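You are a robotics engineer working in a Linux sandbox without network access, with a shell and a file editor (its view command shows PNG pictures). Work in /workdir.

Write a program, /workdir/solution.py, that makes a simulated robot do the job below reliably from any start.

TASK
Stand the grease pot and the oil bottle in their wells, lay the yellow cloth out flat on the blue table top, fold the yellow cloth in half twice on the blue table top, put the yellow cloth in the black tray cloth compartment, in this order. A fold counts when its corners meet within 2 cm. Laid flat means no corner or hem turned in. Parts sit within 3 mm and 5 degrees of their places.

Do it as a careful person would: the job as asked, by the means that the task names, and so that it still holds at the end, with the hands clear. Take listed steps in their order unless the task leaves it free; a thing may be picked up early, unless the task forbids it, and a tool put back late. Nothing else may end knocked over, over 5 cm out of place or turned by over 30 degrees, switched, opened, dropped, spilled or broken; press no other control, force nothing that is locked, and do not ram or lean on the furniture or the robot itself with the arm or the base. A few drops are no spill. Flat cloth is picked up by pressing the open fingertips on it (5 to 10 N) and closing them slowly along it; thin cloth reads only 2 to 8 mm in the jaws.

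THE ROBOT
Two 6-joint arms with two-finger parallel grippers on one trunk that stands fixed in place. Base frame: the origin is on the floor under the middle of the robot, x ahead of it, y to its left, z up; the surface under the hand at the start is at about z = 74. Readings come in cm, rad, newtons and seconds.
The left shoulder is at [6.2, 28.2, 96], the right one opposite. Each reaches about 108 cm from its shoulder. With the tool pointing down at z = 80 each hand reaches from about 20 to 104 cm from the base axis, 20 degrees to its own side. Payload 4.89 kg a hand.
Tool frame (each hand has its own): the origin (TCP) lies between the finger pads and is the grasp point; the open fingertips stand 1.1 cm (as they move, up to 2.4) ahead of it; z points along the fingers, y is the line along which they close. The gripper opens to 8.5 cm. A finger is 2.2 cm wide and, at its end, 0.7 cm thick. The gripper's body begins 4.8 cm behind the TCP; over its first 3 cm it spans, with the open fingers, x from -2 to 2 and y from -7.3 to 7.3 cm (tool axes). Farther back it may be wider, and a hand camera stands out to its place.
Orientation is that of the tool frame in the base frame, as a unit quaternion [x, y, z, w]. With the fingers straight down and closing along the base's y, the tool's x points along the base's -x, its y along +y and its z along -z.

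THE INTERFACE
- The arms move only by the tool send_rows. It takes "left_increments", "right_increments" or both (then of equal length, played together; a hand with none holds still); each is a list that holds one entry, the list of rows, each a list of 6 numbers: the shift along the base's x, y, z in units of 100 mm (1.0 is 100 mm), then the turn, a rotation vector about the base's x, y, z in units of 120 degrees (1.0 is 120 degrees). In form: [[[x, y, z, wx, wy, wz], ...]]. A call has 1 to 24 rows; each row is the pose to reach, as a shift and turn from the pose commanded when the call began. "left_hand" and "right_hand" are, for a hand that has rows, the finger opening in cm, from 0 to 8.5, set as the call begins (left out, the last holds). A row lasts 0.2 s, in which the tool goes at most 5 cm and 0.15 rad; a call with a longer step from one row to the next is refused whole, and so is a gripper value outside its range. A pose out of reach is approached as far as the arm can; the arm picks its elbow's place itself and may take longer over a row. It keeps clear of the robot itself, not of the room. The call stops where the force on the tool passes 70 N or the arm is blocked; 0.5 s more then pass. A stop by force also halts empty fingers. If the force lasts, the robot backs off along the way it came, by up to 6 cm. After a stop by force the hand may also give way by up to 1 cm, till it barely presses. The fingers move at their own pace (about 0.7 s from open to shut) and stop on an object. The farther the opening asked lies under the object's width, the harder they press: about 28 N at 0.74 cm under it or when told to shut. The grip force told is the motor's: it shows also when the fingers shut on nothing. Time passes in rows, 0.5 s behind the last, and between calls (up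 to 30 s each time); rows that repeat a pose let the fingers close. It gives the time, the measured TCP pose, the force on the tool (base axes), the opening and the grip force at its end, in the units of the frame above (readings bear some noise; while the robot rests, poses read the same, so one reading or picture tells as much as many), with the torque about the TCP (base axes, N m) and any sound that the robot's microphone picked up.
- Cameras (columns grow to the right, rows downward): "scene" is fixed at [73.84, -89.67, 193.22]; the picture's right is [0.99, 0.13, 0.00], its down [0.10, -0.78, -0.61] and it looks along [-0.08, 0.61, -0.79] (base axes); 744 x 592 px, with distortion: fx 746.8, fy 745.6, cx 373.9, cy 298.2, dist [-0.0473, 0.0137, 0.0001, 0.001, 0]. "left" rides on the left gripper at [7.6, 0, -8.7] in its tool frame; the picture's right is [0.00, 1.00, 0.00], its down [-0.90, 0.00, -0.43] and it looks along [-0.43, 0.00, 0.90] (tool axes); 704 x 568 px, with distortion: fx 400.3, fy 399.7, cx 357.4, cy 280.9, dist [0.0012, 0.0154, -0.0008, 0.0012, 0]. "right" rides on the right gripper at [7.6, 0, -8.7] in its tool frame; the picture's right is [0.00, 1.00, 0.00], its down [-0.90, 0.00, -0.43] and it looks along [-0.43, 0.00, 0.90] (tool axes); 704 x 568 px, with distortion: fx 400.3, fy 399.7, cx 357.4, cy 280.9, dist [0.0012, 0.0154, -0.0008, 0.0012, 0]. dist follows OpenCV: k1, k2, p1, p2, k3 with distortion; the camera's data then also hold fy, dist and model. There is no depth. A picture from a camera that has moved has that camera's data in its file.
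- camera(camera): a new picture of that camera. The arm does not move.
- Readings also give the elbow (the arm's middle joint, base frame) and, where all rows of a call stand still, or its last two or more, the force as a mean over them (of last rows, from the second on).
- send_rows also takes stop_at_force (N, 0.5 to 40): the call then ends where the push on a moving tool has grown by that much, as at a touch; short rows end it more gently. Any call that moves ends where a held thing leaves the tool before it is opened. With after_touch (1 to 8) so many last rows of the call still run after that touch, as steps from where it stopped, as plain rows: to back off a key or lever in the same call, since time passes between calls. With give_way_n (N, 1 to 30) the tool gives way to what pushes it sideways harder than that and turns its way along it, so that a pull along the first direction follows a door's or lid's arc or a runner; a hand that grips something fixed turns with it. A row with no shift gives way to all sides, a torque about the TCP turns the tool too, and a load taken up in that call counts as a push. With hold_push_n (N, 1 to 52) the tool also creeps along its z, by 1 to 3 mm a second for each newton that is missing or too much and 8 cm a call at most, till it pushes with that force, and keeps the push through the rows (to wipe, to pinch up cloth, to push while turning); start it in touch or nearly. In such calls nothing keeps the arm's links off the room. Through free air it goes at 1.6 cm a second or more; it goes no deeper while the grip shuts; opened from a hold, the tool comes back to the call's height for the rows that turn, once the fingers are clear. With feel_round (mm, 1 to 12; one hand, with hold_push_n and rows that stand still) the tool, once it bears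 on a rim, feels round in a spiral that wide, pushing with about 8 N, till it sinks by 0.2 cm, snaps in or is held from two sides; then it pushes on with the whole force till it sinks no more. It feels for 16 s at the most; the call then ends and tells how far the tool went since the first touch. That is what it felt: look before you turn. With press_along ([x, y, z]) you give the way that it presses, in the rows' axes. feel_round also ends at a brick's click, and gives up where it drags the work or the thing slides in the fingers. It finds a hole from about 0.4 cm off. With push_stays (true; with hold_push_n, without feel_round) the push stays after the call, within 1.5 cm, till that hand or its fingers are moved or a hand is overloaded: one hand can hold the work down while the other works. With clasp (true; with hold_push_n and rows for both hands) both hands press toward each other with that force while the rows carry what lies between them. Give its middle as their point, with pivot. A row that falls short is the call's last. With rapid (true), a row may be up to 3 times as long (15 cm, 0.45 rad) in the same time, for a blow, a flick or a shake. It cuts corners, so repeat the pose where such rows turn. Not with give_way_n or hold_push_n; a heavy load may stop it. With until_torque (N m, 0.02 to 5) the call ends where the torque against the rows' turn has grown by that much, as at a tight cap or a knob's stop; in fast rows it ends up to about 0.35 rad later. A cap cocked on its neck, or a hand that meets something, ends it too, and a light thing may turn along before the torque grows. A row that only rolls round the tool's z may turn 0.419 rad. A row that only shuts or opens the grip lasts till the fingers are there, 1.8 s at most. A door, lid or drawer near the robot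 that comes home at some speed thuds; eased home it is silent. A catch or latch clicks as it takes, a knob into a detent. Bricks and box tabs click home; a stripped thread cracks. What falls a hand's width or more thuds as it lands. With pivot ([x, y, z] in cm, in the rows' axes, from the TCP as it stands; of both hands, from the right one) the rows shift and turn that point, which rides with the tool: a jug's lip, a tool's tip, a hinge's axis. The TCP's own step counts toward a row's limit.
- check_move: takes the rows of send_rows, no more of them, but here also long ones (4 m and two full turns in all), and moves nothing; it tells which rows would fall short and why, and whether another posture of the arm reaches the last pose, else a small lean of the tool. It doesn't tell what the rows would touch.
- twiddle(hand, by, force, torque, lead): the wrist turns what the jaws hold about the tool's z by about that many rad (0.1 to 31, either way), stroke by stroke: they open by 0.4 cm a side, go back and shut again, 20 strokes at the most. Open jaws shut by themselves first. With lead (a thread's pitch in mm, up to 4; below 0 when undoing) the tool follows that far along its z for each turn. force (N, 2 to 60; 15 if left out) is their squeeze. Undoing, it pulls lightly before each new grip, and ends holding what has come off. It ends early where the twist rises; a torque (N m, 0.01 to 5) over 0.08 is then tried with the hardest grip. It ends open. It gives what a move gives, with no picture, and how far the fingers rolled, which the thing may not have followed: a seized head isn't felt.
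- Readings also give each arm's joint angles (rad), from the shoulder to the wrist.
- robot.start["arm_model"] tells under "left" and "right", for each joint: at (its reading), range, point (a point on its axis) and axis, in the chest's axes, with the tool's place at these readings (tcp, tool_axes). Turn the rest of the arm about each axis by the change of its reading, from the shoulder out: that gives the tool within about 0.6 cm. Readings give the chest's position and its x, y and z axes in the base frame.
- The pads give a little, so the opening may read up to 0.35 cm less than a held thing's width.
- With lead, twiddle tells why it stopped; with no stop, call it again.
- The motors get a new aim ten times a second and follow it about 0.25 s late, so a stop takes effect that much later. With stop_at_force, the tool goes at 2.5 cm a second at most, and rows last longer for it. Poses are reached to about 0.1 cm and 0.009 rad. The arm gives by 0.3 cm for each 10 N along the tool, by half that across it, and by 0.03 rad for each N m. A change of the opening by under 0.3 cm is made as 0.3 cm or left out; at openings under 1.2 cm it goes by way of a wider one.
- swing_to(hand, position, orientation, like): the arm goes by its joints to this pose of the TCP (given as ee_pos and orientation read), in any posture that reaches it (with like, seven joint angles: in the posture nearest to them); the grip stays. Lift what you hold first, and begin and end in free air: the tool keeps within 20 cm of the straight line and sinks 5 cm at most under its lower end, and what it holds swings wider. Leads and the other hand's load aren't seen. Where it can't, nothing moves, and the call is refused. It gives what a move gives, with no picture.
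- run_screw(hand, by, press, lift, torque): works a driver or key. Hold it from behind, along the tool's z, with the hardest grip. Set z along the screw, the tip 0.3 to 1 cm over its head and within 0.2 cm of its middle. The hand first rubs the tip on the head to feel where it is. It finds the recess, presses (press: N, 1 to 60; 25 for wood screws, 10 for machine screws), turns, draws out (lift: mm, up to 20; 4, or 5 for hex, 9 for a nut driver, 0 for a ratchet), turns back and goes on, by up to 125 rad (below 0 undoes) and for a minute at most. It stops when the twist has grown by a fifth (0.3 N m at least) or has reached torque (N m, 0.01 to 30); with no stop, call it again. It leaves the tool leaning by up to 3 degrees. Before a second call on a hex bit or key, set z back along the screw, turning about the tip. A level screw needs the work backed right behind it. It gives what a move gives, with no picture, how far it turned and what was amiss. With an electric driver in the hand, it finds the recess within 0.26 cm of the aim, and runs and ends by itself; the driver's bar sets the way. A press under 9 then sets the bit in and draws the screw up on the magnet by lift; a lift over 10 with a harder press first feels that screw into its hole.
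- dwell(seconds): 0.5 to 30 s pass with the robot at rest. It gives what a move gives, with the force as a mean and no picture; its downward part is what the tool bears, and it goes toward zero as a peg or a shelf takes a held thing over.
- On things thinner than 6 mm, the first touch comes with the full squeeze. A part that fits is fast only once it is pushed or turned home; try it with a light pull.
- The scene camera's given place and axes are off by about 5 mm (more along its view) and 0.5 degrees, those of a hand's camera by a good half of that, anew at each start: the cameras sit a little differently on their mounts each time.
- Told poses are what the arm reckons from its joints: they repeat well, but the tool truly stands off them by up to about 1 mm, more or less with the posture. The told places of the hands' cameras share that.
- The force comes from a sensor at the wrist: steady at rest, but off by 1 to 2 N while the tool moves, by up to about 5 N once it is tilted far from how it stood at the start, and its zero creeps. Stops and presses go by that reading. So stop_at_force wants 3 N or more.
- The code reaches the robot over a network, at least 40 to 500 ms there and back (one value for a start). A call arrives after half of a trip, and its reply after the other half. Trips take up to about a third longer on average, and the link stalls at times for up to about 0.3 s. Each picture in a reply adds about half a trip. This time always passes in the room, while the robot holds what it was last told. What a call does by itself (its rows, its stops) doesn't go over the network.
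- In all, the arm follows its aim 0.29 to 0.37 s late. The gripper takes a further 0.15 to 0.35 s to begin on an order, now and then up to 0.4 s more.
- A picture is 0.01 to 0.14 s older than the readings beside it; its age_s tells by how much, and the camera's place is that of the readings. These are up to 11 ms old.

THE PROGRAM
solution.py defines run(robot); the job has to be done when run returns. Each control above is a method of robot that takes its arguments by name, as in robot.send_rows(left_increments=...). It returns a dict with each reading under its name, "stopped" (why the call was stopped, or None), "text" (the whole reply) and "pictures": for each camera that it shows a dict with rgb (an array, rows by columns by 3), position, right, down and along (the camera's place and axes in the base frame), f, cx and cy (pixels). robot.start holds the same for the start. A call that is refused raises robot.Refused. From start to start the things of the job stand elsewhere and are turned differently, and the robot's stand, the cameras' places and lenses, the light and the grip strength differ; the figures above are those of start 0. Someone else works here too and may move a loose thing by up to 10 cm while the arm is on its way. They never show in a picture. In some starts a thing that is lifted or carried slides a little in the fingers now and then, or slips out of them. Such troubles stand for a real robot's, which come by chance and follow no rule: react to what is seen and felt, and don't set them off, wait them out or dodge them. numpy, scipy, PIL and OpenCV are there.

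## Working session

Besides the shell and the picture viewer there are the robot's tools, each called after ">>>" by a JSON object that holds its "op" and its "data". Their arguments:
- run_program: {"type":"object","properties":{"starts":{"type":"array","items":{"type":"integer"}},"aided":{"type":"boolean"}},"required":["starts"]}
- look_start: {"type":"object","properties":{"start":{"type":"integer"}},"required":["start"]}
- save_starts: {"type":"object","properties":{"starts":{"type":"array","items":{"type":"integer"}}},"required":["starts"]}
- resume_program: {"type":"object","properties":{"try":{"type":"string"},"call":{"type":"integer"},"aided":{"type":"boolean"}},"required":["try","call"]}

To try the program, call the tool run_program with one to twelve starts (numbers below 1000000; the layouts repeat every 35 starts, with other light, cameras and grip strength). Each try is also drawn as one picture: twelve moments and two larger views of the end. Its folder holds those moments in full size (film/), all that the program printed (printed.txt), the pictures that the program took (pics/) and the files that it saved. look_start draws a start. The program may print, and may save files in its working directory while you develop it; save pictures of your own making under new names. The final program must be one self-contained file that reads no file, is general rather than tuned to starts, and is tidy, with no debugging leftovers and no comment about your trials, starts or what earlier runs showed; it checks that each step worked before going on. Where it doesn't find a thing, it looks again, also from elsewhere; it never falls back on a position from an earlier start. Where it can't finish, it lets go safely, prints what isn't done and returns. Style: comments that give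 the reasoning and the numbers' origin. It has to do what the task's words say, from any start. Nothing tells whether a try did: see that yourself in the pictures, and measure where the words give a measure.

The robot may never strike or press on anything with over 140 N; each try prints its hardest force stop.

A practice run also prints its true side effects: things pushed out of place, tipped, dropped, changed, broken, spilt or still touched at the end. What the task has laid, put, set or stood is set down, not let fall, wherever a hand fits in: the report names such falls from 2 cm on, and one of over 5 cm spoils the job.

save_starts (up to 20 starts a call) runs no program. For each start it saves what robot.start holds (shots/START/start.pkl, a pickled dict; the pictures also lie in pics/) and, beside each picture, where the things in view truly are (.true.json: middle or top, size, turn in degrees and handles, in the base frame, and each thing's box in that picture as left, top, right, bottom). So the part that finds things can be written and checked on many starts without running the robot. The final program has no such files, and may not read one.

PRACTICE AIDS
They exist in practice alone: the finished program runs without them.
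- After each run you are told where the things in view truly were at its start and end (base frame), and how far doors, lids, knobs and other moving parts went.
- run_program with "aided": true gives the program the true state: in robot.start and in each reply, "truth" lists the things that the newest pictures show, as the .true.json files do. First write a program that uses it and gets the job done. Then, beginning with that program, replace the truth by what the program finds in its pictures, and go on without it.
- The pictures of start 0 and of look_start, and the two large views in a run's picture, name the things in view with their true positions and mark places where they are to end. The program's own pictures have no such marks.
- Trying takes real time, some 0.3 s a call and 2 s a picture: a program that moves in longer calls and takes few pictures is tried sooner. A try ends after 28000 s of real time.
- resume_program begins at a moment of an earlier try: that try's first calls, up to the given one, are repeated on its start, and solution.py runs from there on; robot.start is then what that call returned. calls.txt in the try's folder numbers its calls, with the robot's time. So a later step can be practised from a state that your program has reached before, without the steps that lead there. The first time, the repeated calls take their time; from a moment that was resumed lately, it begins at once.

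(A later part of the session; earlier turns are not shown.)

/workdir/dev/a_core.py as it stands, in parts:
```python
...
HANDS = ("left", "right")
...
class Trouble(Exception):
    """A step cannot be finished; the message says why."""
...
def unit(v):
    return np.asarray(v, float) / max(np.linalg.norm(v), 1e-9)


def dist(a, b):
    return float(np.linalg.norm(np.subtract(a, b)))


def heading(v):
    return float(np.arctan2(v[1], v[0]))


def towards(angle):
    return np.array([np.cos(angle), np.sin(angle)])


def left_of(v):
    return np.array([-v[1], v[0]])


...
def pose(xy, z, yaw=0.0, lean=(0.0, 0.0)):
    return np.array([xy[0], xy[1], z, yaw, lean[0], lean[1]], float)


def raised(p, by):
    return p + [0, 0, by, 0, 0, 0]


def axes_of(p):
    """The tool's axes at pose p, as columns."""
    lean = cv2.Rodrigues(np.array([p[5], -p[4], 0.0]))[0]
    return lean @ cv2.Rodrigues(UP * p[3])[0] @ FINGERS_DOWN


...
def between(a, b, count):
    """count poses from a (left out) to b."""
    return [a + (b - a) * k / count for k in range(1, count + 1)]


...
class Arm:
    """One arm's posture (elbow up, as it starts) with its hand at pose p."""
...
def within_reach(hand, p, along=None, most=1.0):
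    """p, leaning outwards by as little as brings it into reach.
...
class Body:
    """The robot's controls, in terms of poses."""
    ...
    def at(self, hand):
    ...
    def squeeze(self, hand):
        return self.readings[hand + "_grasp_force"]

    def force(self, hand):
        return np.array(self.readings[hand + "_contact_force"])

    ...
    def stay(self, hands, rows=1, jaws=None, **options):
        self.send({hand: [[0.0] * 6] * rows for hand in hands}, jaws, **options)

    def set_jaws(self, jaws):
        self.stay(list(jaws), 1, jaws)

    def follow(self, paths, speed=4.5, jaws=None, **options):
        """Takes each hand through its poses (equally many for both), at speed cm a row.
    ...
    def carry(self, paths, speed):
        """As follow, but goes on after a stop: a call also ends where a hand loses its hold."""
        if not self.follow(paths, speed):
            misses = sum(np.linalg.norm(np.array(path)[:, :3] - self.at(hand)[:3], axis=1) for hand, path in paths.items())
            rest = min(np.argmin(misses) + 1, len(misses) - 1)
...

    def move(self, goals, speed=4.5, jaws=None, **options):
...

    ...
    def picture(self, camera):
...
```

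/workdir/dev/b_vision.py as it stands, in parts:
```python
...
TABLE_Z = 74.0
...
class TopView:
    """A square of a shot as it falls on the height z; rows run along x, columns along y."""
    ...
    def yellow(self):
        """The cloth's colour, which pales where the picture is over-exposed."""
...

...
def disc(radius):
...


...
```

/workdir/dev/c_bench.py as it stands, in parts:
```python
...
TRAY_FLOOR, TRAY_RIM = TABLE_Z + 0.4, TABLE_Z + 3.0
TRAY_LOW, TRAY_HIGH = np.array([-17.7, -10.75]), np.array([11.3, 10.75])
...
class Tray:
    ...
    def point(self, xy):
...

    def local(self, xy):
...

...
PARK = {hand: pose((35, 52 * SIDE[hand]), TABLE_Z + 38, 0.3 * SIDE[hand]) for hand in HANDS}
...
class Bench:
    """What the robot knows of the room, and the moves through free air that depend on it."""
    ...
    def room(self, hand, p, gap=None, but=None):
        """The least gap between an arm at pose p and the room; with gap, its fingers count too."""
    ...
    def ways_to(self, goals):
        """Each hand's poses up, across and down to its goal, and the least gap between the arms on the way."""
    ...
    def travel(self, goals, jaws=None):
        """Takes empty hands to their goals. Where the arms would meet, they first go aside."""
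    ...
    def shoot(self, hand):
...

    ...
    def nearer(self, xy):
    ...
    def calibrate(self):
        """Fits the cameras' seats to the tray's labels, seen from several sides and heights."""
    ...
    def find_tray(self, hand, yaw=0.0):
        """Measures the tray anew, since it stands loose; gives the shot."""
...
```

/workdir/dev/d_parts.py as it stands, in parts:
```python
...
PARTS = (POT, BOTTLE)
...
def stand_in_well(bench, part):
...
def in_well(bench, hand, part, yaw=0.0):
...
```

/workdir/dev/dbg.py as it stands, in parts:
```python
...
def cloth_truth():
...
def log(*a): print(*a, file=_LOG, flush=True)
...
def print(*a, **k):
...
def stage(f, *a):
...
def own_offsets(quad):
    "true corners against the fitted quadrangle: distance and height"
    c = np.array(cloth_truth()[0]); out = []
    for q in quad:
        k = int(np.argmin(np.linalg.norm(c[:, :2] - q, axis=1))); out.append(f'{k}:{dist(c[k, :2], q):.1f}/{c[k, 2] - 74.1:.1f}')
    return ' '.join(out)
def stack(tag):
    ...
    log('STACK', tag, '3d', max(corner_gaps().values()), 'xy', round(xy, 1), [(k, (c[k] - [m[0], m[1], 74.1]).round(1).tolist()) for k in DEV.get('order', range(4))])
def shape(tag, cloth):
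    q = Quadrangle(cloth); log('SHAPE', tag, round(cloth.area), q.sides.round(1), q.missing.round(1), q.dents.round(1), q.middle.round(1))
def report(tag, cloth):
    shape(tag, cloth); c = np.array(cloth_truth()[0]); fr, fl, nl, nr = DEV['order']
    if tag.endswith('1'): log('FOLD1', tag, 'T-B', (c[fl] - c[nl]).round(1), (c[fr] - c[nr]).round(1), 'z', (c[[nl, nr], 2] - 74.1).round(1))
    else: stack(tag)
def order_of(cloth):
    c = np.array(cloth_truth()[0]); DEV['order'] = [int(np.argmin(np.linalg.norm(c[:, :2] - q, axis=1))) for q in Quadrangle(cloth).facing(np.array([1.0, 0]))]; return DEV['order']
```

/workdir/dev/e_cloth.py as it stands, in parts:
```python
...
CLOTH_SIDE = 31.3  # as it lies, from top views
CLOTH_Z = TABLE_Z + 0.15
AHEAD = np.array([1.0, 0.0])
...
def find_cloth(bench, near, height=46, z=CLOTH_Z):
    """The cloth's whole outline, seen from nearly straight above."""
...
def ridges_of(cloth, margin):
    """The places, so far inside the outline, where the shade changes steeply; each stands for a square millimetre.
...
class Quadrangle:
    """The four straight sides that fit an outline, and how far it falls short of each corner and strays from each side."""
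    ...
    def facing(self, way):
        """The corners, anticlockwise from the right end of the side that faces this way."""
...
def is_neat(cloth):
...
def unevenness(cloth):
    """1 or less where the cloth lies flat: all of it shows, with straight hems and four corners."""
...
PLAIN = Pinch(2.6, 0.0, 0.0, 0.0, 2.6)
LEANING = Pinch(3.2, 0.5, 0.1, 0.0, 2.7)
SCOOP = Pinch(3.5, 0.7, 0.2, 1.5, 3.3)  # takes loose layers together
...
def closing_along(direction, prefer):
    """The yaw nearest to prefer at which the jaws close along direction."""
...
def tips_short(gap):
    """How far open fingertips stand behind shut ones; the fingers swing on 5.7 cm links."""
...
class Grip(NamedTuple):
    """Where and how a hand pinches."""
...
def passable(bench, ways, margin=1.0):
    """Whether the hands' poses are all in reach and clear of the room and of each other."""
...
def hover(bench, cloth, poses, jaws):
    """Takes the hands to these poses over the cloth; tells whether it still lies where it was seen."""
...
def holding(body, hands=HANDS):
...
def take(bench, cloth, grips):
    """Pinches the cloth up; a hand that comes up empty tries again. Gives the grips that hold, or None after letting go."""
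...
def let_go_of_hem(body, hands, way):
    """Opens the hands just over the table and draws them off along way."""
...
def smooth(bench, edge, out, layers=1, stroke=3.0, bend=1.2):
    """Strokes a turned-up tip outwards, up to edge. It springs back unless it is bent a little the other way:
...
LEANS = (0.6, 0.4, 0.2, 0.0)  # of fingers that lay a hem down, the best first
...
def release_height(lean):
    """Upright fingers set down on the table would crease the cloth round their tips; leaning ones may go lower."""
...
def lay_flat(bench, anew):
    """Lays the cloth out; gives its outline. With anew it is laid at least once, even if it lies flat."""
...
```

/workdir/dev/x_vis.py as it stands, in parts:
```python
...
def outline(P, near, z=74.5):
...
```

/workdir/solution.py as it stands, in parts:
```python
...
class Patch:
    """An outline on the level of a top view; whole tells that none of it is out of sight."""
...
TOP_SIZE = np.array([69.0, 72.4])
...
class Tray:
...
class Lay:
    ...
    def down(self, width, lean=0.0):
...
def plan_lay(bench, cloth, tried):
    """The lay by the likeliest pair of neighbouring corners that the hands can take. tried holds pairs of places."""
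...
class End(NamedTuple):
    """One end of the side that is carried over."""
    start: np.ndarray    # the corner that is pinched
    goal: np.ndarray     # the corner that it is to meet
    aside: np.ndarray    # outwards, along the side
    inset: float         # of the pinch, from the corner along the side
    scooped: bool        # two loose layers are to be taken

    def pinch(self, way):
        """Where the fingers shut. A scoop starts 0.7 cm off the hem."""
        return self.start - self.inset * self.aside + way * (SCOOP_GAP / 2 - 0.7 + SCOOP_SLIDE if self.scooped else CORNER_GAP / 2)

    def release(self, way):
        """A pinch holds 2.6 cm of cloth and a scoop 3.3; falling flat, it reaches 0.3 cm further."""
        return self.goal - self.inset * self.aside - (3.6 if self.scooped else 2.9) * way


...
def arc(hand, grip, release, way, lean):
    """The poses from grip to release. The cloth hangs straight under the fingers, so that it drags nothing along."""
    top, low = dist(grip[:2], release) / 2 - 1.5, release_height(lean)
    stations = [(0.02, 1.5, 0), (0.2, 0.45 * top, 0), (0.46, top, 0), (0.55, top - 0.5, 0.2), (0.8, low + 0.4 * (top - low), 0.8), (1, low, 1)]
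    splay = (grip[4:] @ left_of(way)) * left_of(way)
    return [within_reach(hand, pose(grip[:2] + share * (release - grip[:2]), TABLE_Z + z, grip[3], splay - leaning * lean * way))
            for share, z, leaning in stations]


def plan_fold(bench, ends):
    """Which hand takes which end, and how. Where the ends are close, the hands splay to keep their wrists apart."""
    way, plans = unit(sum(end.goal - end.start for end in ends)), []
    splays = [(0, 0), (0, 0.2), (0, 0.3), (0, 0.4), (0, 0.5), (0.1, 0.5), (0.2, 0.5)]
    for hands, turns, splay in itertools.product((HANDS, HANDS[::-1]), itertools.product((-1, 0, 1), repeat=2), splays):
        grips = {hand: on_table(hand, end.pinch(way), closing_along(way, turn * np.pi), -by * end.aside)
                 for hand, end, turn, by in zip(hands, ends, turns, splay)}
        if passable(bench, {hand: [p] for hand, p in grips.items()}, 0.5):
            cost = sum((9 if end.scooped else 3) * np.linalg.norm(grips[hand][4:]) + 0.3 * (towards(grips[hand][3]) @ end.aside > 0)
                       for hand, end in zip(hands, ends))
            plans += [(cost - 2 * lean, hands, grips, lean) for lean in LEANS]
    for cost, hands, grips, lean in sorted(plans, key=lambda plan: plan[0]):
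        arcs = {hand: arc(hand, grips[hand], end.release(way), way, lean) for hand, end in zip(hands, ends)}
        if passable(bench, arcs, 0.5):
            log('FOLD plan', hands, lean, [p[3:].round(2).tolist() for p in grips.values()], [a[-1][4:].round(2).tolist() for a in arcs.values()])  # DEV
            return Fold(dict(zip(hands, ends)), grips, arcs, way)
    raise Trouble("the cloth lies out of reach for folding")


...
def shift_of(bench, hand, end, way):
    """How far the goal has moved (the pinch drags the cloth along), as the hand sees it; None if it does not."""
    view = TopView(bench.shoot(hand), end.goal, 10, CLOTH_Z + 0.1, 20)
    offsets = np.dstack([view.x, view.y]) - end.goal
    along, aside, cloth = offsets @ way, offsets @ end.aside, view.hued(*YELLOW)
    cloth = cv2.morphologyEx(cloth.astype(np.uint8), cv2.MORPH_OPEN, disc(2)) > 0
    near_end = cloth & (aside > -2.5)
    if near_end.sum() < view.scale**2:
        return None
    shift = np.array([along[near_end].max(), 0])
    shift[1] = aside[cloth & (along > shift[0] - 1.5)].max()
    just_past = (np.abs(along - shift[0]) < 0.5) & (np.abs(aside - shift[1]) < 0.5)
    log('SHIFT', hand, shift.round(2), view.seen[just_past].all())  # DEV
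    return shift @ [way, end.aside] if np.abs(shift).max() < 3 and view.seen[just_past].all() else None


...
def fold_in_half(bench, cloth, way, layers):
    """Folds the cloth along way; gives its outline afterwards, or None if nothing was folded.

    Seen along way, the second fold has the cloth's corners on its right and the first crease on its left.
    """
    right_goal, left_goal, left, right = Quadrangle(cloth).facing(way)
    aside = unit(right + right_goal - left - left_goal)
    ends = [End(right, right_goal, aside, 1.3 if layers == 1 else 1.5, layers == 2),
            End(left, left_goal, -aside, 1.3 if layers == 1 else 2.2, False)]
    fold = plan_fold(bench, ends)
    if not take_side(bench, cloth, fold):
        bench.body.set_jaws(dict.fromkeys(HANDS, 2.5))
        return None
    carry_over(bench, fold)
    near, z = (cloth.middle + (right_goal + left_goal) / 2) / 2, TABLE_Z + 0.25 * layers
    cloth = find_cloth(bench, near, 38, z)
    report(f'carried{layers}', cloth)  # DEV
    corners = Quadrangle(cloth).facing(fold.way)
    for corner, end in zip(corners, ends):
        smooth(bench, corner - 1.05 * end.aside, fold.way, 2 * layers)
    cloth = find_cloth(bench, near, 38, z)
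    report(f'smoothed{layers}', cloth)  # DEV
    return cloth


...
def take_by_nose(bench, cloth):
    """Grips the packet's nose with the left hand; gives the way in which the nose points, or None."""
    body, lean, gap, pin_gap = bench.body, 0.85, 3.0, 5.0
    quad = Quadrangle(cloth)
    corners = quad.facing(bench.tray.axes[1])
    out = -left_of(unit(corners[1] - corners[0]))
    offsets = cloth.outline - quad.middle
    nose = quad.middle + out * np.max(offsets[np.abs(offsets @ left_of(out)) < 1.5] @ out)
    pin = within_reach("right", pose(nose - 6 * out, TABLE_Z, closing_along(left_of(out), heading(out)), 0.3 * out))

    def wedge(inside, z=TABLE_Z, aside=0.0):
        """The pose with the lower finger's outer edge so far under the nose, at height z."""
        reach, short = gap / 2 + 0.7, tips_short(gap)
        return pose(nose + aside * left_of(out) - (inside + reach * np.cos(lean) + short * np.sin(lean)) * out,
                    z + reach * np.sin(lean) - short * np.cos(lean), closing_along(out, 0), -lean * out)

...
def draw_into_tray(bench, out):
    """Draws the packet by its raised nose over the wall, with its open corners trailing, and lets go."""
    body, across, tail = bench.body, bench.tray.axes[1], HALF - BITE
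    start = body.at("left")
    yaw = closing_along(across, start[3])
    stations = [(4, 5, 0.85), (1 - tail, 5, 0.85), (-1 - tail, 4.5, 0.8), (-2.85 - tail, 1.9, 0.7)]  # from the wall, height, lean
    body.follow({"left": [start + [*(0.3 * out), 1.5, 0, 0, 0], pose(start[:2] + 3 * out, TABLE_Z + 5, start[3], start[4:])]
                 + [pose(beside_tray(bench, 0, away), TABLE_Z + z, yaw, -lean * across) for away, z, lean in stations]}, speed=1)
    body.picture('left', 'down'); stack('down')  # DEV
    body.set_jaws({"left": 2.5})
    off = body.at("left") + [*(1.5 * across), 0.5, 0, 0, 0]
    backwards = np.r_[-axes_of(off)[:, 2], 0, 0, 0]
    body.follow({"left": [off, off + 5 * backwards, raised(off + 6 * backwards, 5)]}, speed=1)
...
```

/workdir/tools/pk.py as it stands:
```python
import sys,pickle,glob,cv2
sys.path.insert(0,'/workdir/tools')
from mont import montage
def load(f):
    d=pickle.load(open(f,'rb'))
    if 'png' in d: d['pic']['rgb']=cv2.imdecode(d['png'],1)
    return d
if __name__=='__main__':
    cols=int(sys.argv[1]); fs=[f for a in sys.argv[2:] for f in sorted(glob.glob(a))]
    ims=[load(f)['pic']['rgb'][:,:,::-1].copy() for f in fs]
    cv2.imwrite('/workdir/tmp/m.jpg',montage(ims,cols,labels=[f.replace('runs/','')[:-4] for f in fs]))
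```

```bash
cd /workdir; cat > dev/f_fold.py <<'EOF'


# ---------------------------------------------------------------------------
# Folding. Both hands pinch one side of the cloth at its ends, carry it over in
# an arc and lay it on the other side, whose corners they look at on the way.
# ---------------------------------------------------------------------------

HALF = CLOTH_SIDE / 2
LAYER = 0.125  # what each layer adds to the height at which the outline is seen


class End(NamedTuple):
    """One end of the side that is carried over."""
    start: np.ndarray  # the corner that is pinched
    goal: np.ndarray   # the corner that it is to meet
    aside: np.ndarray  # outwards, along the side
    inset: float       # of the pinch, from the corner along the side
    pinches: tuple


class Fold(NamedTuple):
    ends: dict   # by hand
    grips: dict
    way: np.ndarray
    lean: float  # of the fingers as they let go

    def releases(self, shifts=None):
        """Where the hands let go, if the goals have moved by shifts."""
        places, starts = [], [grip.poses()[1][:2] for grip in self.grips.values()]
        for (hand, end), start in zip(self.ends.items(), starts):
            reach = self.grips[hand].pinches[0].holds + 0.3  # as the pinched cloth falls flat
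            places.append(end.goal + ((start - end.start) @ end.aside) * end.aside - reach * self.way + (shifts[hand] if shifts else 0))
        # A hem that is pulled taut between the hands would spring back when let go.
        excess = max(dist(*places) - dist(*starts) + 0.4, 0) * unit(places[1] - places[0])
        return dict(zip(self.ends, (places[0] + excess / 2, places[1] - excess / 2)))

    def arcs(self, shifts=None):
        """The poses from grip to release. The cloth hangs straight under the fingers, so that it drags nothing along."""
        arcs, low = {}, release_height(self.lean)
        for hand, release in self.releases(shifts).items():
            grip = self.grips[hand].poses()[1]
            top = dist(grip[:2], release) / 2 - 1.5
            splay = (grip[4:] @ left_of(self.way)) * left_of(self.way)
            stations = [(0.02, 1.8, 0), (0.2, 0.45 * top, 0), (0.46, top, 0), (0.55, top - 0.5, 0.2),
                        (0.8, low + 0.4 * (top - low), 0.8), (1, low, 1)]
            arcs[hand] = [within_reach(hand, pose(grip[:2] + share * (release - grip[:2]), TABLE_Z + z, grip[3],
                                                  splay - leaning * self.lean * self.way)) for share, z, leaning in stations]
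        return arcs


def plan_fold(bench, ends):
    """Which hand takes which end, and how. Where the ends are close, the hands splay to keep their wrists apart."""
    way, plans = unit(sum(end.goal - end.start for end in ends)), []
    splays = [(0, 0), (0, 0.2), (0, 0.3), (0, 0.4), (0, 0.5), (0, 0.6), (0.1, 0.6), (0.2, 0.6), (0.3, 0.6)]
    for hands, turns, splay in itertools.product((HANDS, HANDS[::-1]), itertools.product((-1, 0, 1), repeat=2), splays):
        grips = {hand: Grip(hand, end.start - end.inset * end.aside, way, -end.aside, closing_along(way, turn * np.pi), end.pinches, by)
                 for hand, end, turn, by in zip(hands, ends, turns, splay)}
        poses = {hand: grip.poses() for hand, grip in grips.items()}
        if passable(bench, poses, 0):
            cost = sum((9 if grip.pinches[0] is SCOOP else 3) * abs(poses[hand][0][4:] @ grip.along)
                       + 0.3 * (towards(grip.yaw) @ grip.along < 0) for hand, grip in grips.items())
            plans += [(cost - 2 * lean, Fold(dict(zip(hands, ends)), grips, way, lean)) for lean in LEANS]
    for _, fold in sorted(plans, key=lambda plan: plan[0]):
        if passable(bench, fold.arcs(), 0.5):
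            log('FOLD plan', list(fold.grips), fold.lean, [g.poses()[0][3:].round(2).tolist() for g in fold.grips.values()], [a[-1][4:].round(2).tolist() for a in fold.arcs().values()])  # DEV
            return fold
    raise Trouble("the cloth lies out of reach for folding")


def shift_of(bench, hand, end, way):
    """How far the goal has moved (the pinch drags the cloth along), as the hand sees it; None if it does not."""
    view = TopView(bench.shoot(hand), end.goal, 10, CLOTH_Z + 0.1, 20)
    along, aside = (view.places - end.goal) @ way, (view.places - end.goal) @ end.aside
    cloth = cv2.morphologyEx(view.yellow().astype(np.uint8), cv2.MORPH_OPEN, disc(2)) > 0
    near_end = cloth & (aside > -2.5)
    if near_end.sum() < view.scale**2:
        return None
    shift = np.array([along[near_end].max(), 0])
    shift[1] = aside[cloth & (along > shift[0] - 1.5)].max()
    just_past = (np.abs(along - shift[0]) < 0.5) & (np.abs(aside - shift[1]) < 0.5)
    log('SHIFT', hand, shift.round(2), view.seen[just_past].all())  # DEV
    return shift @ [way, end.aside] if np.abs(shift).max() < 3 and view.seen[just_past].all() else None


def carry_over(bench, fold):
    body = bench.body
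    body.carry({hand: poses[:-1] for hand, poses in fold.arcs().items()}, speed=1.5)
    shifts = {hand: shift_of(bench, hand, end, fold.way) for hand, end in fold.ends.items()}
    seen = [shift for shift in shifts.values() if shift is not None] + [np.zeros(2)]
    arcs = fold.arcs({hand: seen[0] if shift is None else shift for hand, shift in shifts.items()})
    body.carry({hand: poses[-1:] for hand, poses in arcs.items()}, speed=1)
    log('HELD', [(body.gap(h), body.force(h).round(1).tolist()) for h in fold.ends])  # DEV
    let_go_of_hem(body, HANDS, fold.way)


def find_folded(bench, near, layers):
    return find_cloth(bench, near, 38, TABLE_Z + LAYER * layers)


def is_folded(cloth, layers):
    """Whether the outline is the rectangle that so many layers make, with no flap turned back on it.

    A layer that ends 2 cm off the others makes the rectangle 1 cm wider. The creases take up to 1.3 cm.
    """
    if not is_neat(cloth):
        return False
    quad = Quadrangle(cloth)
    excess = np.sort(quad.sides) - [HALF, HALF, 4 * HALF / layers, 4 * HALF / layers]
    log('FOLDED?', layers, excess.round(1), quad.missing.round(1), quad.dents.round(1), 'ridges', len(ridges_of(cloth, 1)), len(ridges_of(cloth, 2)))  # DEV
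    return (excess.min() > -1.5 and excess.max() < 1.8 and quad.missing.max() < 1.5 and quad.dents.max() < 1.2
            and len(ridges_of(cloth, 2)) < 150)


def smooth_fold(bench, near, way, layers):
    """Smooths the corners that the pinches have creased, and whatever else stands up along that side; gives the outline."""
    cloth = find_folded(bench, near, layers)
    report(f'carried{layers}', cloth)  # DEV
    for first in (True, False, False):
        if not is_neat(cloth):
            break
        right, left = Quadrangle(cloth).facing(way)[:2]
        along = unit(left - right)
        ridges = (ridges_of(cloth, 1.2) - right) @ np.array([along, left_of(along)]).T  # along the side, back from it
        ridges = ridges[ridges[:, 1] < 8]
        if not first and len(ridges) < 60:
            break
        places = [1.05, dist(left, right) - 1.05]
        if not first:
            places = [np.clip(ridges[np.argmax(ridges[:, 1]), 0], *places)]
        for place in places:
            behind = ridges[np.abs(ridges[:, 0] - place) < 2.5, 1].max(initial=0) + 0.7
            log('SWEEP', round(place, 1), round(behind, 1), len(ridges))  # DEV
            smooth(bench, right + place * along, way, layers, max(behind, 3))
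        cloth = find_folded(bench, cloth.middle, layers)
        report(f'smoothed{layers}', cloth)  # DEV
    return cloth


def fold_in_half(bench, cloth, way, layers):
    """Folds the cloth, which has so many layers, along way; gives its outline afterwards.

    Seen along way, the second fold has the cloth's corners on its right and the first crease on its left.
    Pressing level on those two loose corners, the outer finger would pass over the lower one, so they are scooped.
    """
    single = (PLAIN, LEANING, SCOOP)
    for _ in range(3):
        right_goal, left_goal, left, right = Quadrangle(cloth).facing(way)
        aside = unit(right + right_goal - left - left_goal)
        fold = plan_fold(bench, [End(right, right_goal, aside, *((1.3, single) if layers == 1 else (1.5, (SCOOP,) * 3))),
                                 End(left, left_goal, -aside, 1.3, single)])
        grips = take(bench, cloth, fold.grips)
        if grips:
            carry_over(bench, fold._replace(grips=grips))
            cloth = smooth_fold(bench, (cloth.middle + (right_goal + left_goal) / 2) / 2, fold.way, 2 * layers)
            if not is_folded(cloth, 2 * layers):
                raise Trouble("the corners of a fold do not meet")
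            return cloth
        cloth = find_cloth(bench, cloth.middle) if layers == 1 else find_folded(bench, cloth.middle, layers)
        if not (unevenness(cloth) <= 1 if layers == 1 else is_folded(cloth, layers)):
            break
    raise Trouble("the cloth's corners cannot be pinched up for a fold")


# ---------------------------------------------------------------------------
# Putting the packet away. Pinched from above it would open, so one hand pins
# it while the other slides a finger under its folded edge, the nose; by that
# it is drawn over the tray's wall.
# ---------------------------------------------------------------------------

BITE = 3.6  # how far the fingers reach over and under the nose


def take_by_nose(bench, cloth):
    """Grips the packet's nose with the left hand; gives the way in which the nose points, or None."""
    body, lean, gap, pin_gap = bench.body, 0.85, 3.0, 5.0
    quad = Quadrangle(cloth)
    corners = quad.facing(bench.tray.axes[1])
    out = -left_of(unit(corners[1] - corners[0]))
    offsets = cloth.outline - quad.middle
    nose = quad.middle + out * np.max(offsets[np.abs(offsets @ left_of(out)) < 1.5] @ out)
    pin = within_reach("right", pose(nose - 6 * out, TABLE_Z, closing_along(left_of(out), heading(out)), 0.3 * out))

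    def wedge(inside, z=TABLE_Z, aside=0.0):
        """The pose with the lower finger's outer edge so far under the nose, at height z."""
        reach, short = gap / 2 + 0.7, tips_short(gap)
        return pose(nose + aside * left_of(out) - (inside + reach * np.cos(lean) + short * np.sin(lean)) * out,
                    z + reach * np.sin(lean) - short * np.cos(lean), closing_along(out, 0), -lean * out)

    if not passable(bench, {"left": [wedge(-4), wedge(BITE)], "right": [pin, pin]}, -1):
        raise Trouble("the folded cloth lies out of reach")
    if not hover(bench, cloth, {"right": raised(pin, 10), "left": wedge(-4, TABLE_Z + 8)}, {"right": pin_gap, "left": gap}):
        return None
    body.move({"right": raised(pin, 3 - tips_short(pin_gap))})
    body.move({"right": raised(pin, -1.5)}, speed=0.5, stop_at_force=4)
    body.stay(["right"], 2, hold_push_n=4, push_stays=True)
    body.move({"left": wedge(-2, TABLE_Z + 1)})
    body.move({"left": wedge(-2, TABLE_Z - 1)}, speed=0.5, stop_at_force=3)
    z = body.at("left")[2] - wedge(-2, 0)[2] + 0.05
    # Sawing from side to side, the finger works its way under the nose instead of pushing it.
    body.follow({"left": [wedge(-2, z)] + [wedge(inside, z, 0.9 * (-1)**k * (0 < k < 12))
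                                           for k, inside in enumerate(np.linspace(-0.7, BITE, 13))]}, speed=0.5)
    body.set_jaws({"left": 1.5})
    body.set_jaws({"left": 0})
    log('WEDGED', body.gap('left'), body.squeeze('left'))  # DEV
    body.follow(bench.ways_to({"right": PARK["right"]})[0])
    if holding(body, ["left"]):
        return out
    let_go_of_nose(body, out)
    return None


def let_go_of_nose(body, out):
    body.set_jaws({"left": 2.5})
    off = body.at("left") + [*(1.5 * out), 0.5, 0, 0, 0]
    backwards = np.r_[-axes_of(off)[:, 2], 0, 0, 0]
    body.follow({"left": [off, off + 5 * backwards, raised(off + 6 * backwards, 5)]}, speed=1)


def draw_into_tray(bench, out):
    """Draws the packet by its raised nose over the wall, with its open corners trailing, and lets go."""
    body, across, tail = bench.body, bench.tray.axes[1], HALF - BITE
    start = body.at("left")
    stations = [(-4, 5, 0.85), (tail - 1, 5, 0.85), (tail + 1, 4.5, 0.8), (tail + 2.85, 1.9, 0.7)]  # past the wall, height, lean
    way = [start + [*(0.3 * out), 1.5, 0, 0, 0], pose(start[:2] + 3 * out, TABLE_Z + 5, start[3], start[4:])]
    way += [pose(bench.tray.point((0, TRAY_LOW[1] + past)), TABLE_Z + z, closing_along(across, start[3]), -lean * across)
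            for past, z, lean in stations]
    body.carry({"left": way}, speed=1)
    body.picture('left', 'down'); stack('down')  # DEV
    let_go_of_nose(body, across)


def put_away(bench, cloth):
    for _ in range(3):
        for part in PARTS:  # measures anew where they and the tray stand
            in_well(bench, bench.nearer(bench.tray.origin), part)
        cloth = find_folded(bench, cloth.middle, 4)
        if not is_folded(cloth, 4):
            break
        out = take_by_nose(bench, cloth)
        if out is not None:
            draw_into_tray(bench, out)
            bench.find_tray(bench.nearer(bench.tray.origin))  # DEV
            cloth = find_cloth(bench, bench.tray.origin, 38, TRAY_FLOOR + 4 * LAYER)
            log('IN TRAY', bench.tray.local(cloth.outline).min(0).round(1), bench.tray.local(cloth.outline).max(0).round(1)); stack('end')  # DEV
            if is_folded(cloth, 4) and bench.tray.inside(cloth.outline).min() > -0.2:
                return
            break
    raise Trouble("the cloth does not come to lie folded in its compartment")
EOF
cat > dev/z_main.py <<'EOF'


# ---------------------------------------------------------------------------
# The job
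# ---------------------------------------------------------------------------

def hands_off(bench):
    """Sets down whatever is held, lets go, and takes the hands away."""
    body = bench.body
    loaded = [hand for hand in holding(body) if body.squeeze(hand) > 5]
    if loaded:
        body.move({hand: raised(body.at(hand), TABLE_Z + 1 - body.at(hand)[2]) for hand in loaded}, speed=0.5, stop_at_force=4)
    body.set_jaws({hand: body.gap(hand) + 1.5 for hand in HANDS})
    bench.travel(PARK)


def see_to_cloth(bench, undone):
    """Lays the cloth out, folds it and puts it away. What has gone wrong on the way is mended by starting over."""
    for attempt in range(5):
        undone[:] = CLOTH_STEPS
        try:
            cloth = lay_flat(bench, anew=attempt > 0)
            log('FLAT DONE'); order_of(cloth)  # DEV
            undone.pop(0)
            for layers, way in ((1, -AHEAD), (2, -left_of(AHEAD))):
                cloth = fold_in_half(bench, cloth, way, layers)
            undone.pop(0)
            put_away(bench, cloth)
            undone.pop(0)
            return
        except Trouble as trouble:
            print(f"Attempt {attempt + 1} at the cloth has failed: {trouble}.")
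            hands_off(bench)


CLOTH_STEPS = ("lay the cloth out flat", "fold the cloth twice", "put the cloth in its compartment")


def run(robot):
    bench, parts_undone, cloth_undone = Bench(Body(robot)), list(PARTS), list(CLOTH_STEPS)
    DEV['bench'] = bench  # DEV
    try:
        bench.calibrate()
        for part in PARTS:
            stand_in_well(bench, part)
            parts_undone.remove(part)
        log('PARTS DONE')  # DEV
        see_to_cloth(bench, cloth_undone)
        hand = bench.nearer(bench.tray.origin)
        parts_undone = [part for part in PARTS if not any(in_well(bench, hand, part, yaw) for yaw in (0, -1.3, 1.3))]
        for part in list(parts_undone):
            stand_in_well(bench, part)
            parts_undone.remove(part)
    except (Trouble, robot.Refused) as trouble:
        print(f"Stopped: {trouble}.")
    try:
        hands_off(bench)
    except (Trouble, robot.Refused) as trouble:
        print(f"The hands could not be parked: {trouble}.")
    undone = [f"stand the {part.name} in its well" for part in parts_undone] + cloth_undone
    print("Not done: " + "; ".join(undone) + "." if undone else "The job is done.")
EOF
python3 - <<'EOF'
p='/workdir/dev/dbg.py'; s=open(p).read()
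s=s.replace('''    "true corners against the fitted quadrangle: distance and height"
''','''    "true corners against the fitted quadrangle: distance and height"
    if not cloth_truth(): return ''
''')
a=s.index('def shape(')
s=s[:a]+'''def report(tag, cloth):
    log('RIDGE', tag, len(ridges_of(cloth, 1.2)), len(ridges_of(cloth, 2)))
    if not cloth_truth() or 'order' not in DEV: return
    c = np.array(cloth_truth()[0]); fr, fl, nl, nr = DEV['order']
    if tag.endswith('2'): log('FOLD1', tag, 'T-B', (c[fl] - c[nl]).round(1), (c[fr] - c[nr]).round(1), 'z', (c[[nl, nr], 2] - 74.1).round(1))
    else: stack(tag)
def order_of(cloth):
    if not cloth_truth(): return
    c = np.array(cloth_truth()[0]); DEV['order'] = [int(np.argmin(np.linalg.norm(c[:, :2] - q, axis=1))) for q in Quadrangle(cloth).facing(np.array([1.0, 0]))]; return DEV['order']
'''
open(p,'w').write(s)
EOF
cat > dev/t_all.py <<'EOF'
_run = run
def run(robot): stage(_run, robot)
EOF
cat > build.sh <<'EOF'
#!/bin/bash
# build.sh MAIN : development build;  build.sh final : the program itself
cd /workdir
if [ "$1" = final ]; then
  cat dev/0_head.py dev/a_core.py dev/b_vision.py dev/c_bench.py dev/d_parts.py dev/e_cloth.py dev/f_fold.py dev/z_main.py | grep -v '# DEV$' > solution.py
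else
  cat dev/0_head.py dev/a_core.py dev/b_vision.py dev/c_bench.py dev/d_parts.py dev/e_cloth.py dev/f_fold.py dev/z_main.py dev/dbg.py "$@" > solution.py
fi
python3 -m pyflakes solution.py 2>/dev/null | head; python3 -c "compile(open('/workdir/solution.py').read(),'s','exec')"
EOF
cat > dev/0_head.py <<'EOF'
"""Stands the grease pot and the oil bottle in their wells, lays the yellow cloth
out flat, folds it in half twice and puts it in the tray's cloth compartment.

Each step is looked at afterwards and done again if it has not worked.
"""
EOF
./build.sh dev/t_all.py; cat tools/mock.py | head -50; which pyflakes pylint flake8; python3 -c "import pyflakes"
```

```text
"kinematic stand-in for the robot, to catch plain bugs"
import sys, pickle, numpy as np, runpy, os, copy
from scipy.spatial.transform import Rotation as R
class Refused(Exception): pass
class Mock:
    Refused = Refused
    def __init__(s, n):
        s.start = pickle.load(open(f'/workdir/shots/{n}/start.pkl', 'rb'))
        import json, glob
        s.start['truth'] = [t for f in glob.glob(f'/workdir/shots/{n}/pics/*.true.json') for t in json.load(open(f))['things']]
        for t in s.start['truth']:
            if t['name'] == 'yellow cloth': s.cl = t
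        s.r = {k: v for k, v in s.start.items() if k not in ('pictures', 'truth')}; s.n = 0
    def send_rows(s, **k):
        s.r = copy.deepcopy(s.r); s.r['stopped'] = None; s.r['text'] = ''; s.n += 1
        for h in ('left', 'right'):
            if h + '_increments' in k:
                rows = np.array(k[h + '_increments'][0]); assert 1 <= len(rows) <= 24
                d = np.diff(np.vstack([np.zeros(6), rows]), axis=0)
                assert np.linalg.norm(d[:, :3], axis=1).max() <= 0.5, 'long row'
                q = R.from_rotvec(np.vstack([np.zeros(3), rows[:, 3:]]) * np.radians(120))
                assert (q[1:] * q[:-1].inv()).magnitude().max() <= 0.15, 'long turn'
                s.r[h + '_ee_pos'] = list(np.array(s.r[h + '_ee_pos']) + rows[-1, :3] * 10)
                s.r[h + '_orientation'] = list((q[-1] * R.from_quat(s.r[h + '_orientation'])).as_quat())
                if h + '_hand' in k: s.r[h + '_finger_gap'] = max(k[h + '_hand'], 0.2)
        if s.n > 12: s.cl['lies_open'] = 1; s.cl['own_corners'] = [[75, -28, 74.1], [75, 3, 74.1], [44, 3.1, 74.1], [44, -28.1, 74.1]]
        return s.r
    def camera(s, camera): return dict(pictures=s.start['pictures'], truth=s.start['truth'])
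    def dwell(s, seconds): return s.r
n = int(sys.argv[1]); os.makedirs(f'/workdir/tmp/mock_start{n}', exist_ok=True); os.chdir(f'/workdir/tmp/mock_start{n}')
runpy.run_path('/workdir/solution.py')['run'](Mock(n % 35)); print('mock ok')which: no pyflakes in (/usr/local/sbin:/usr/local/bin:/usr/sbin:/usr/bin:/sbin:/bin)
which: no pylint in (/usr/local/sbin:/usr/local/bin:/usr/sbin:/usr/bin:/sbin:/bin)
which: no flake8 in (/usr/local/sbin:/usr/local/bin:/usr/sbin:/usr/bin:/sbin:/bin)
Traceback (most recent call last):
  File "<string>", line 1, in <module>
    import pyflakes
ModuleNotFoundError: No module named 'pyflakes'
```

```bash
cd /workdir; cat > tools/names.py <<'EOF'
"undefined and unused global names of solution.py"
import symtable, builtins, ast, re
src=open('/workdir/solution.py').read(); top=symtable.symtable(src,'s','exec')
defined={s.get_name() for s in top.get_symbols() if s.is_assigned() or s.is_imported() or s.is_namespace()}
used=set()
def walk(t):
    for s in t.get_symbols():
        if s.is_referenced() and (s.is_global() or t is top): used.add(s.get_name())
        elif t is not top and t.get_type()=='function' and s.is_local() and s.is_assigned() and not s.is_referenced() and not s.get_name().startswith('_'):
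            if not any(s.get_name() in [x.get_name() for x in c.get_symbols()] for c in t.get_children()): print('unused local',t.get_name(),s.get_name())
    for c in t.get_children(): walk(c)
walk(top)
print('undefined',sorted(used-defined-set(dir(builtins)))); print('unused',sorted(defined-used-{'run'}))
EOF
sed -i 's#python3 -m pyflakes solution.py 2>/dev/null | head;#python3 tools/names.py;#' build.sh; ./build.sh final; wc solution.py; ./build.sh dev/t_all.py >/dev/null
cat > tmp/feas5.py <<'EOF'
exec(open('/workdir/tools/off.py').read())
import time
T=pickle.load(open('/workdir/tmp/tables.pkl','rb')); DEV={}
def log(*a):
    if a[0]=='FOLD plan': print('     ',*a)
def rect(m,a,b):
    P=np.array([[-a,-b],[a,-b],[a,b],[-a,b]])/2+m
    return Patch(None,np.vstack([np.linspace(P[k],P[(k+1)%4],100,endpoint=False) for k in range(4)]),True)
class Stop(Exception): pass
def take(bench,cloth,grips): raise Stop
def hover(*a): raise Stop
for c in T:
    c=np.array(c); b=Bench(None); b.low,b.high=c-TOP_SIZE/2,c+TOP_SIZE/2; b.tray=Tray(c+[-12.75,23.5],0)
    for p in PARTS: b.posts[p.name]=(b.tray.point(p.well),p.width/2,TRAY_FLOOR+p.height)
    near=max(b.low[0]+8,46)-3; m=np.array([near+15.65,c[1]+12.75-22]); cl=rect(m,31.3,31.3); t=time.time()
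    lay=plan_lay(b,cl,[]); print(c,' lean',lay and next((l for l in LEANS if passable(b,lay.down(28,l))),None))
    for f,a in ((fold_in_half,(cl,-AHEAD,1)),(fold_in_half,(rect(m-[7.8,0],15.6,31.3),np.array([0,-1.]),2)),(take_by_nose,(rect(m-[7.8,7.8],15.8,15.8),))):
        try: f(b,*a)
        except Stop: pass
        except Trouble as e: print('     !!!',e)
EOF
time python3 tmp/feas5.py | cut -c1-150
```

```text
unused local fingers_at tool
unused local follow part
unused local follow now
unused local carry rest
unused local past_fingers inner
unused local past_fingers side
unused local patches hidden
unused local labels_in ground
unused local survey x
unused local survey spread
unused local carry_way k
unused local let_go backwards
unused local find_cloth middle
unused local evenly marks
unused local pinch_up share
unused local __init__ inwards
unused local abreast y
unused local plan_lay cost
unused local tip_of offsets
unused local arcs splay
unused local plan_fold way
unused local plan_fold cost
unused local carry_over seen
undefined []
unused []
 1738 10951 85065 solution.py
[ 54.8 -31.3]  lean 0.2
      FOLD plan ['left', 'right'] 0.2 [[-1.57, 0.0, -0.32], [1.57, 0.0, 0.0]] [[0.2, -0.32], [0.2, -0.0]]
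      FOLD plan ['left', 'right'] 0.4 [[0.0, 0.0, -0.2], [0.0, -0.4, 0.0]] [[0.35, -0.45], [-0.4, 0.4]]
[ 54.8 -11.3]  lean 0.2
      FOLD plan ['left', 'right'] 0.2 [[-1.57, 0.0, 0.0], [1.57, 0.0, 0.0]] [[0.2, -0.0], [0.2, 0.0]]
      FOLD plan ['right', 'left'] 0.6 [[0.0, 0.0, -0.2], [-3.14, -0.4, -0.0]] [[0.0, 0.6], [0.02, -0.03]]
[54.8 -6.3]  lean 0.2
      FOLD plan ['left', 'right'] 0.2 [[-1.57, 0.0, 0.0], [1.57, 0.0, 0.0]] [[0.2, -0.0], [0.2, -0.0]]
      FOLD plan ['right', 'left'] 0.6 [[0.0, 0.0, -0.2], [-3.14, -0.4, -0.0]] [[0.0, 0.6], [-0.05, 0.11]]
[54.8 -1.3]  lean 0.4
      FOLD plan ['left', 'right'] 0.4 [[-1.57, 0.0, 0.0], [1.57, 0.0, 0.0]] [[0.4, -0.0], [0.4, -0.0]]
      FOLD plan ['right', 'left'] 0.6 [[0.0, 0.0, -0.2], [-3.14, -0.4, 0.0]] [[0.0, 0.6], [-0.11, 0.22]]
[59.8 -6.3]  lean 0.2
      FOLD plan ['left', 'right'] 0.2 [[-1.57, 0.0, 0.0], [1.57, 0.0, 0.0]] [[0.2, -0.0], [0.2, -0.0]]
      FOLD plan ['right', 'left'] 0.6 [[0.0, 0.0, -0.2], [-3.14, -0.4, -0.0]] [[0.0, 0.6], [-0.05, 0.11]]
[59.8  3.7]  lean 0.6
      FOLD plan ['left', 'right'] 0.6 [[-1.57, 0.0, 0.0], [1.57, 0.0, 0.0]] [[0.6, -0.0], [0.6, 0.0]]
      FOLD plan ['right', 'left'] 0.6 [[0.0, 0.0, -0.2], [-3.14, -0.4, 0.0]] [[0.0, 0.6], [-0.2, 0.35]]
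[ 64.8 -11.3]  lean 0.2
      FOLD plan ['left', 'right'] 0.2 [[-1.57, 0.0, 0.0], [1.57, 0.0, 0.0]] [[0.2, -0.0], [0.2, 0.0]]
      FOLD plan ['right', 'left'] 0.6 [[0.0, 0.0, -0.2], [-3.14, -0.4, -0.0]] [[0.0, 0.6], [0.02, -0.03]]
[64.8 -1.3]  lean 0.4
      FOLD plan ['left', 'right'] 0.4 [[-1.57, 0.0, 0.0], [1.57, 0.0, 0.0]] [[0.4, -0.0], [0.4, -0.0]]
      FOLD plan ['right', 'left'] 0.6 [[0.0, 0.0, -0.2], [-3.14, -0.4, 0.0]] [[0.0, 0.6], [-0.11, 0.22]]
[64.8  3.7]  lean 0.6
      FOLD plan ['left', 'right'] 0.6 [[-1.57, 0.0, 0.0], [1.57, 0.0, 0.0]] [[0.6, -0.0], [0.6, 0.0]]
      FOLD plan ['right', 'left'] 0.6 [[0.0, 0.0, -0.2], [-3.14, -0.4, 0.0]] [[0.0, 0.6], [-0.2, 0.35]]
[ 69.8 -11.3]  lean 0.2
      FOLD plan ['left', 'right'] 0.2 [[-1.57, 0.0, 0.0], [1.57, 0.0, 0.0]] [[0.2, -0.0], [0.2, 0.0]]
      FOLD plan ['right', 'left'] 0.6 [[0.0, 0.0, -0.2], [-3.14, -0.4, -0.0]] [[0.0, 0.6], [0.02, -0.03]]
[69.8 -6.3]  lean 0.2
      FOLD plan ['left', 'right'] 0.2 [[-1.57, 0.0, 0.0], [1.57, 0.0, 0.0]] [[0.2, -0.0], [0.2, -0.0]]
      FOLD plan ['right', 'left'] 0.6 [[0.0, 0.0, -0.2], [-3.14, -0.4, -0.0]] [[0.0, 0.6], [-0.05, 0.11]]
[ 74.8 -31.3]  lean 0.4
      FOLD plan ['left', 'right'] 0.4 [[-1.57, 0.0, -0.44], [1.57, 0.0, 0.0]] [[0.4, -0.44], [0.4, -0.0]]
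      FOLD plan ['left', 'right'] 0.4 [[0.0, 0.0, -0.2], [0.0, -0.4, 0.0]] [[0.38, -0.48], [-0.4, 0.4]]
     !!! the folded cloth lies out of reach
[ 74.8 -11.3]  lean 0.2
      FOLD plan ['left', 'right'] 0.2 [[-1.57, 0.0, 0.0], [1.57, 0.0, 0.0]] [[0.2, -0.0], [0.2, 0.0]]
      FOLD plan ['right', 'left'] 0.6 [[0.0, 0.0, -0.2], [-3.14, -0.4, -0.0]] [[0.0, 0.6], [0.06, -0.06]]
[79.8 -6.3]  lean 0.6
      FOLD plan ['left', 'right'] 0.6 [[-1.57, 0.0, 0.0], [1.57, 0.0, 0.0]] [[0.6, -0.0], [0.6, -0.0]]
      FOLD plan ['right', 'left'] 0.6 [[0.0, 0.0, -0.2], [-3.14, -0.4, -0.0]] [[0.0, 0.6], [0.08, 0.01]]
[79.8  3.7]  lean 0.6
      FOLD plan ['left', 'right'] 0.6 [[-1.57, 0.0, 0.0], [1.57, 0.0, 0.0]] [[0.6, -0.0], [0.6, 0.0]]
      FOLD plan ['right', 'left'] 0.6 [[0.0, 0.0, -0.2], [-3.14, -0.4, 0.0]] [[0.0, 0.6], [-0.07, 0.25]]
real	0m11.802s
user	0m11.837s
sys	0m0.063s
```

```bash
cd /workdir; sed -i '/unused local/d; /elif t is not top/d' tools/names.py; cat > tmp/feas6.py <<'EOF'
exec(open('/workdir/tmp/feas5.py').read().split('for c in T')[0])
_p=passable
def passable(b,ways,m):
    print({h:[(round(Arm(h,p).stretch,1),round(b.room(h,p),1)) for p in w] for h,w in ways.items()},[round(x,1) for x in map(clearance,ways['left'],ways['right'])]); return True
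for c in T[:2]+T[11:12]+T[-1:]:
    c=np.array(c); b=Bench(None); b.low,b.high=c-TOP_SIZE/2,c+TOP_SIZE/2; b.tray=Tray(c+[-12.75,23.5],0)
    near=max(b.low[0]+8,46)-3; m=np.array([near+15.65,c[1]+12.75-22]); print(c,m)
    try: take_by_nose(b,rect(m-[7.8,7.8],15.8,15.8))
    except Stop: pass
EOF
python3 tmp/feas6.py
```

```text
[ 54.8 -31.3] [ 58.65 -40.55]
{'left': [(66.4, 1.1), (72.9, 1.1)], 'right': [(35.1, 5.8), (35.1, 5.8)]} [8.4, 0.9]
[ 54.8 -11.3] [ 58.65 -20.55]
{'left': [(50.4, 1.1), (56.2, 1.1)], 'right': [(33.7, 5.8), (33.7, 5.8)]} [8.4, 0.9]
[ 74.8 -31.3] [ 60.95 -40.55]
{'left': [(67.7, 1.1), (74.1, 1.1)], 'right': [(37.3, 5.8), (37.3, 5.8)]} [8.4, 0.9]
[79.8  3.7] [65.95 -5.55]
{'left': [(46.8, 1.1), (51.1, 1.1)], 'right': [(45.4, 5.8), (45.4, 5.8)]} [8.4, 0.9]
```

```bash
cd /workdir; sed -i 's/^    near=max/    for p in PARTS: b.posts[p.name]=(b.tray.point(p.well),p.width\/2,TRAY_FLOOR+p.height)\n    near=max/; s/T\[:2\]+T\[11:12\]+T\[-1:\]/T[9:]/' tmp/feas6.py; python3 tmp/feas6.py
```

```text
[ 69.8 -11.3] [ 58.65 -20.55]
{'left': [(50.4, -0.4), (56.2, 1.1)], 'right': [(33.7, 5.8), (33.7, 5.8)]} [8.4, 0.9]
[69.8 -6.3] [ 58.65 -15.55]
{'left': [(46.8, 0.4), (52.3, 1.1)], 'right': [(34.8, 5.8), (34.8, 5.8)]} [8.4, 0.9]
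[ 74.8 -31.3] [ 60.95 -40.55]
{'left': [(67.7, -1.9), (74.1, 1.1)], 'right': [(37.3, 5.8), (37.3, 5.8)]} [8.4, 0.9]
[ 74.8 -11.3] [ 60.95 -20.55]
{'left': [(52.1, 0.4), (57.8, 0.5)], 'right': [(36.1, 5.8), (36.1, 5.8)]} [8.4, 0.9]
[79.8 -6.3] [ 65.95 -15.55]
{'left': [(52.6, 1.1), (57.6, 0.9)], 'right': [(42.1, 5.8), (42.1, 5.8)]} [8.4, 0.9]
[79.8  3.7] [65.95 -5.55]
{'left': [(46.8, 1.1), (51.1, 1.1)], 'right': [(45.4, 5.8), (45.4, 5.8)]} [8.4, 0.9]
```

```bash
cd /workdir; cat > tmp/feas7.py <<'EOF'
exec(open('/workdir/tmp/feas5.py').read().split('for c in T')[0])
def wedge(nose,out,lean,inside,z=TABLE_Z,gap=3.0):
    reach, short = gap / 2 + 0.7, tips_short(gap)
    return pose(nose - (inside + reach * np.cos(lean) + short * np.sin(lean)) * out, z + reach * np.sin(lean) - short * np.cos(lean), closing_along(out, 0), -lean * out)
def post_room(b,p):
    balls=Arm('left',p).balls(); best=(99,)
    for n,(xy,r,top) in b.posts.items():
        g=np.hypot(np.maximum(np.linalg.norm(balls[:,:2]-xy,axis=1)-r,0),np.maximum(balls[:,2]-top,0))-balls[:,3]; k=g.argmin()
        best=min(best,(round(g[k],1),n[:3],balls[k].round(0).tolist()))
    return best
for c in T:
    c=np.array(c); b=Bench(None); b.low,b.high=c-TOP_SIZE/2,c+TOP_SIZE/2; b.tray=Tray(c+[-12.75,23.5],0)
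    for p in PARTS: b.posts[p.name]=(b.tray.point(p.well),p.width/2,TRAY_FLOOR+p.height)
    near=max(b.low[0]+8,46)-3; nose=np.array([near+7.85,c[1]+12.75-22]); out=np.array([0,1.]); tail=HALF-BITE
    res=[]
    for lean in (0.85,0.75,0.65):
        st=wedge(nose,out,lean,BITE)
        way=[st,pose(st[:2]+3*out,79,st[3],st[4:])]+[pose(b.tray.point((0,TRAY_LOW[1]+past)),74+z,0,-min(l,lean)*out) for past,z,l in [(-4, 5, 0.85), (tail - 1, 5, 0.85), (tail + 1, 4.5, 0.8), (tail + 2.85, 1.9, 0.7)]]
        P=[q for a,e in zip(way,way[1:]) for q in between(a,e,5)]
        res.append([min(post_room(b,wedge(nose,out,lean,i)) for i in (-2,0,2,BITE))[0],min(post_room(b,q) for q in P)[0]])
    print(c,np.array(res).ravel(),min(post_room(b,wedge(nose,out,.85,i)) for i in (-2,0,2,BITE))[1:], 'fits',all(Arm('left',q).fits for q in P))
EOF
python3 tmp/feas7.py
```

```text
[ 54.8 -31.3] [10.3  4.  10.9  4.5 12.   5.1] ('oil', [44.0, -13.0, 86.0, 5.0]) fits True
[ 54.8 -11.3] [ 8.7  4.   9.9  4.5 11.5  5.1] ('oil', [42.0, 5.0, 87.0, 5.0]) fits True
[54.8 -6.3] [ 8.4  4.   9.8  4.5 11.5  5.1] ('oil', [41.0, 10.0, 88.0, 5.0]) fits True
[54.8 -1.3] [ 8.3  4.   9.9  4.5 11.7  5.1] ('oil', [41.0, 14.0, 89.0, 5.0]) fits True
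[59.8 -6.3] [4.2 4.  6.1 4.5 8.3 5.1] ('oil', [41.0, 10.0, 88.0, 5.0]) fits True
[59.8  3.7] [4.9 4.  7.  4.5 9.2 5.1] ('oil', [40.0, 18.0, 90.0, 5.0]) fits True
[ 64.8 -11.3] [0.7 3.5 3.2 4.5 5.8 5.1] ('oil', [42.0, 5.0, 87.0, 5.0]) fits True
[64.8 -1.3] [1.8 4.  4.3 4.5 6.9 5.1] ('oil', [41.0, 14.0, 89.0, 5.0]) fits True
[64.8  3.7] [2.8 4.  5.3 4.5 7.4 5.1] ('oil', [40.0, 18.0, 90.0, 5.0]) fits True
[ 69.8 -11.3] [-0.4  2.2  2.5  4.5  5.2  5.1] ('oil', [42.0, 5.0, 87.0, 5.0]) fits True
[69.8 -6.3] [0.5 2.  3.2 4.5 5.4 5.1] ('oil', [41.0, 10.0, 88.0, 5.0]) fits True
[ 74.8 -31.3] [-1.9  1.2  1.   3.9  3.8  5.1] ('oil', [46.0, -14.0, 86.0, 5.0]) fits True
[ 74.8 -11.3] [0.3 1.1 2.7 3.7 4.9 5.1] ('oil', [50.0, 7.0, 88.0, 5.0]) fits True
[79.8 -6.3] [0.8 1.5 3.2 3.9 5.3 5.1] ('oil', [54.0, 12.0, 89.0, 5.0]) fits True
[79.8  3.7] [1.8 2.6 3.9 4.5 5.9 5.1] ('oil', [53.0, 23.0, 90.0, 5.0]) fits True
```

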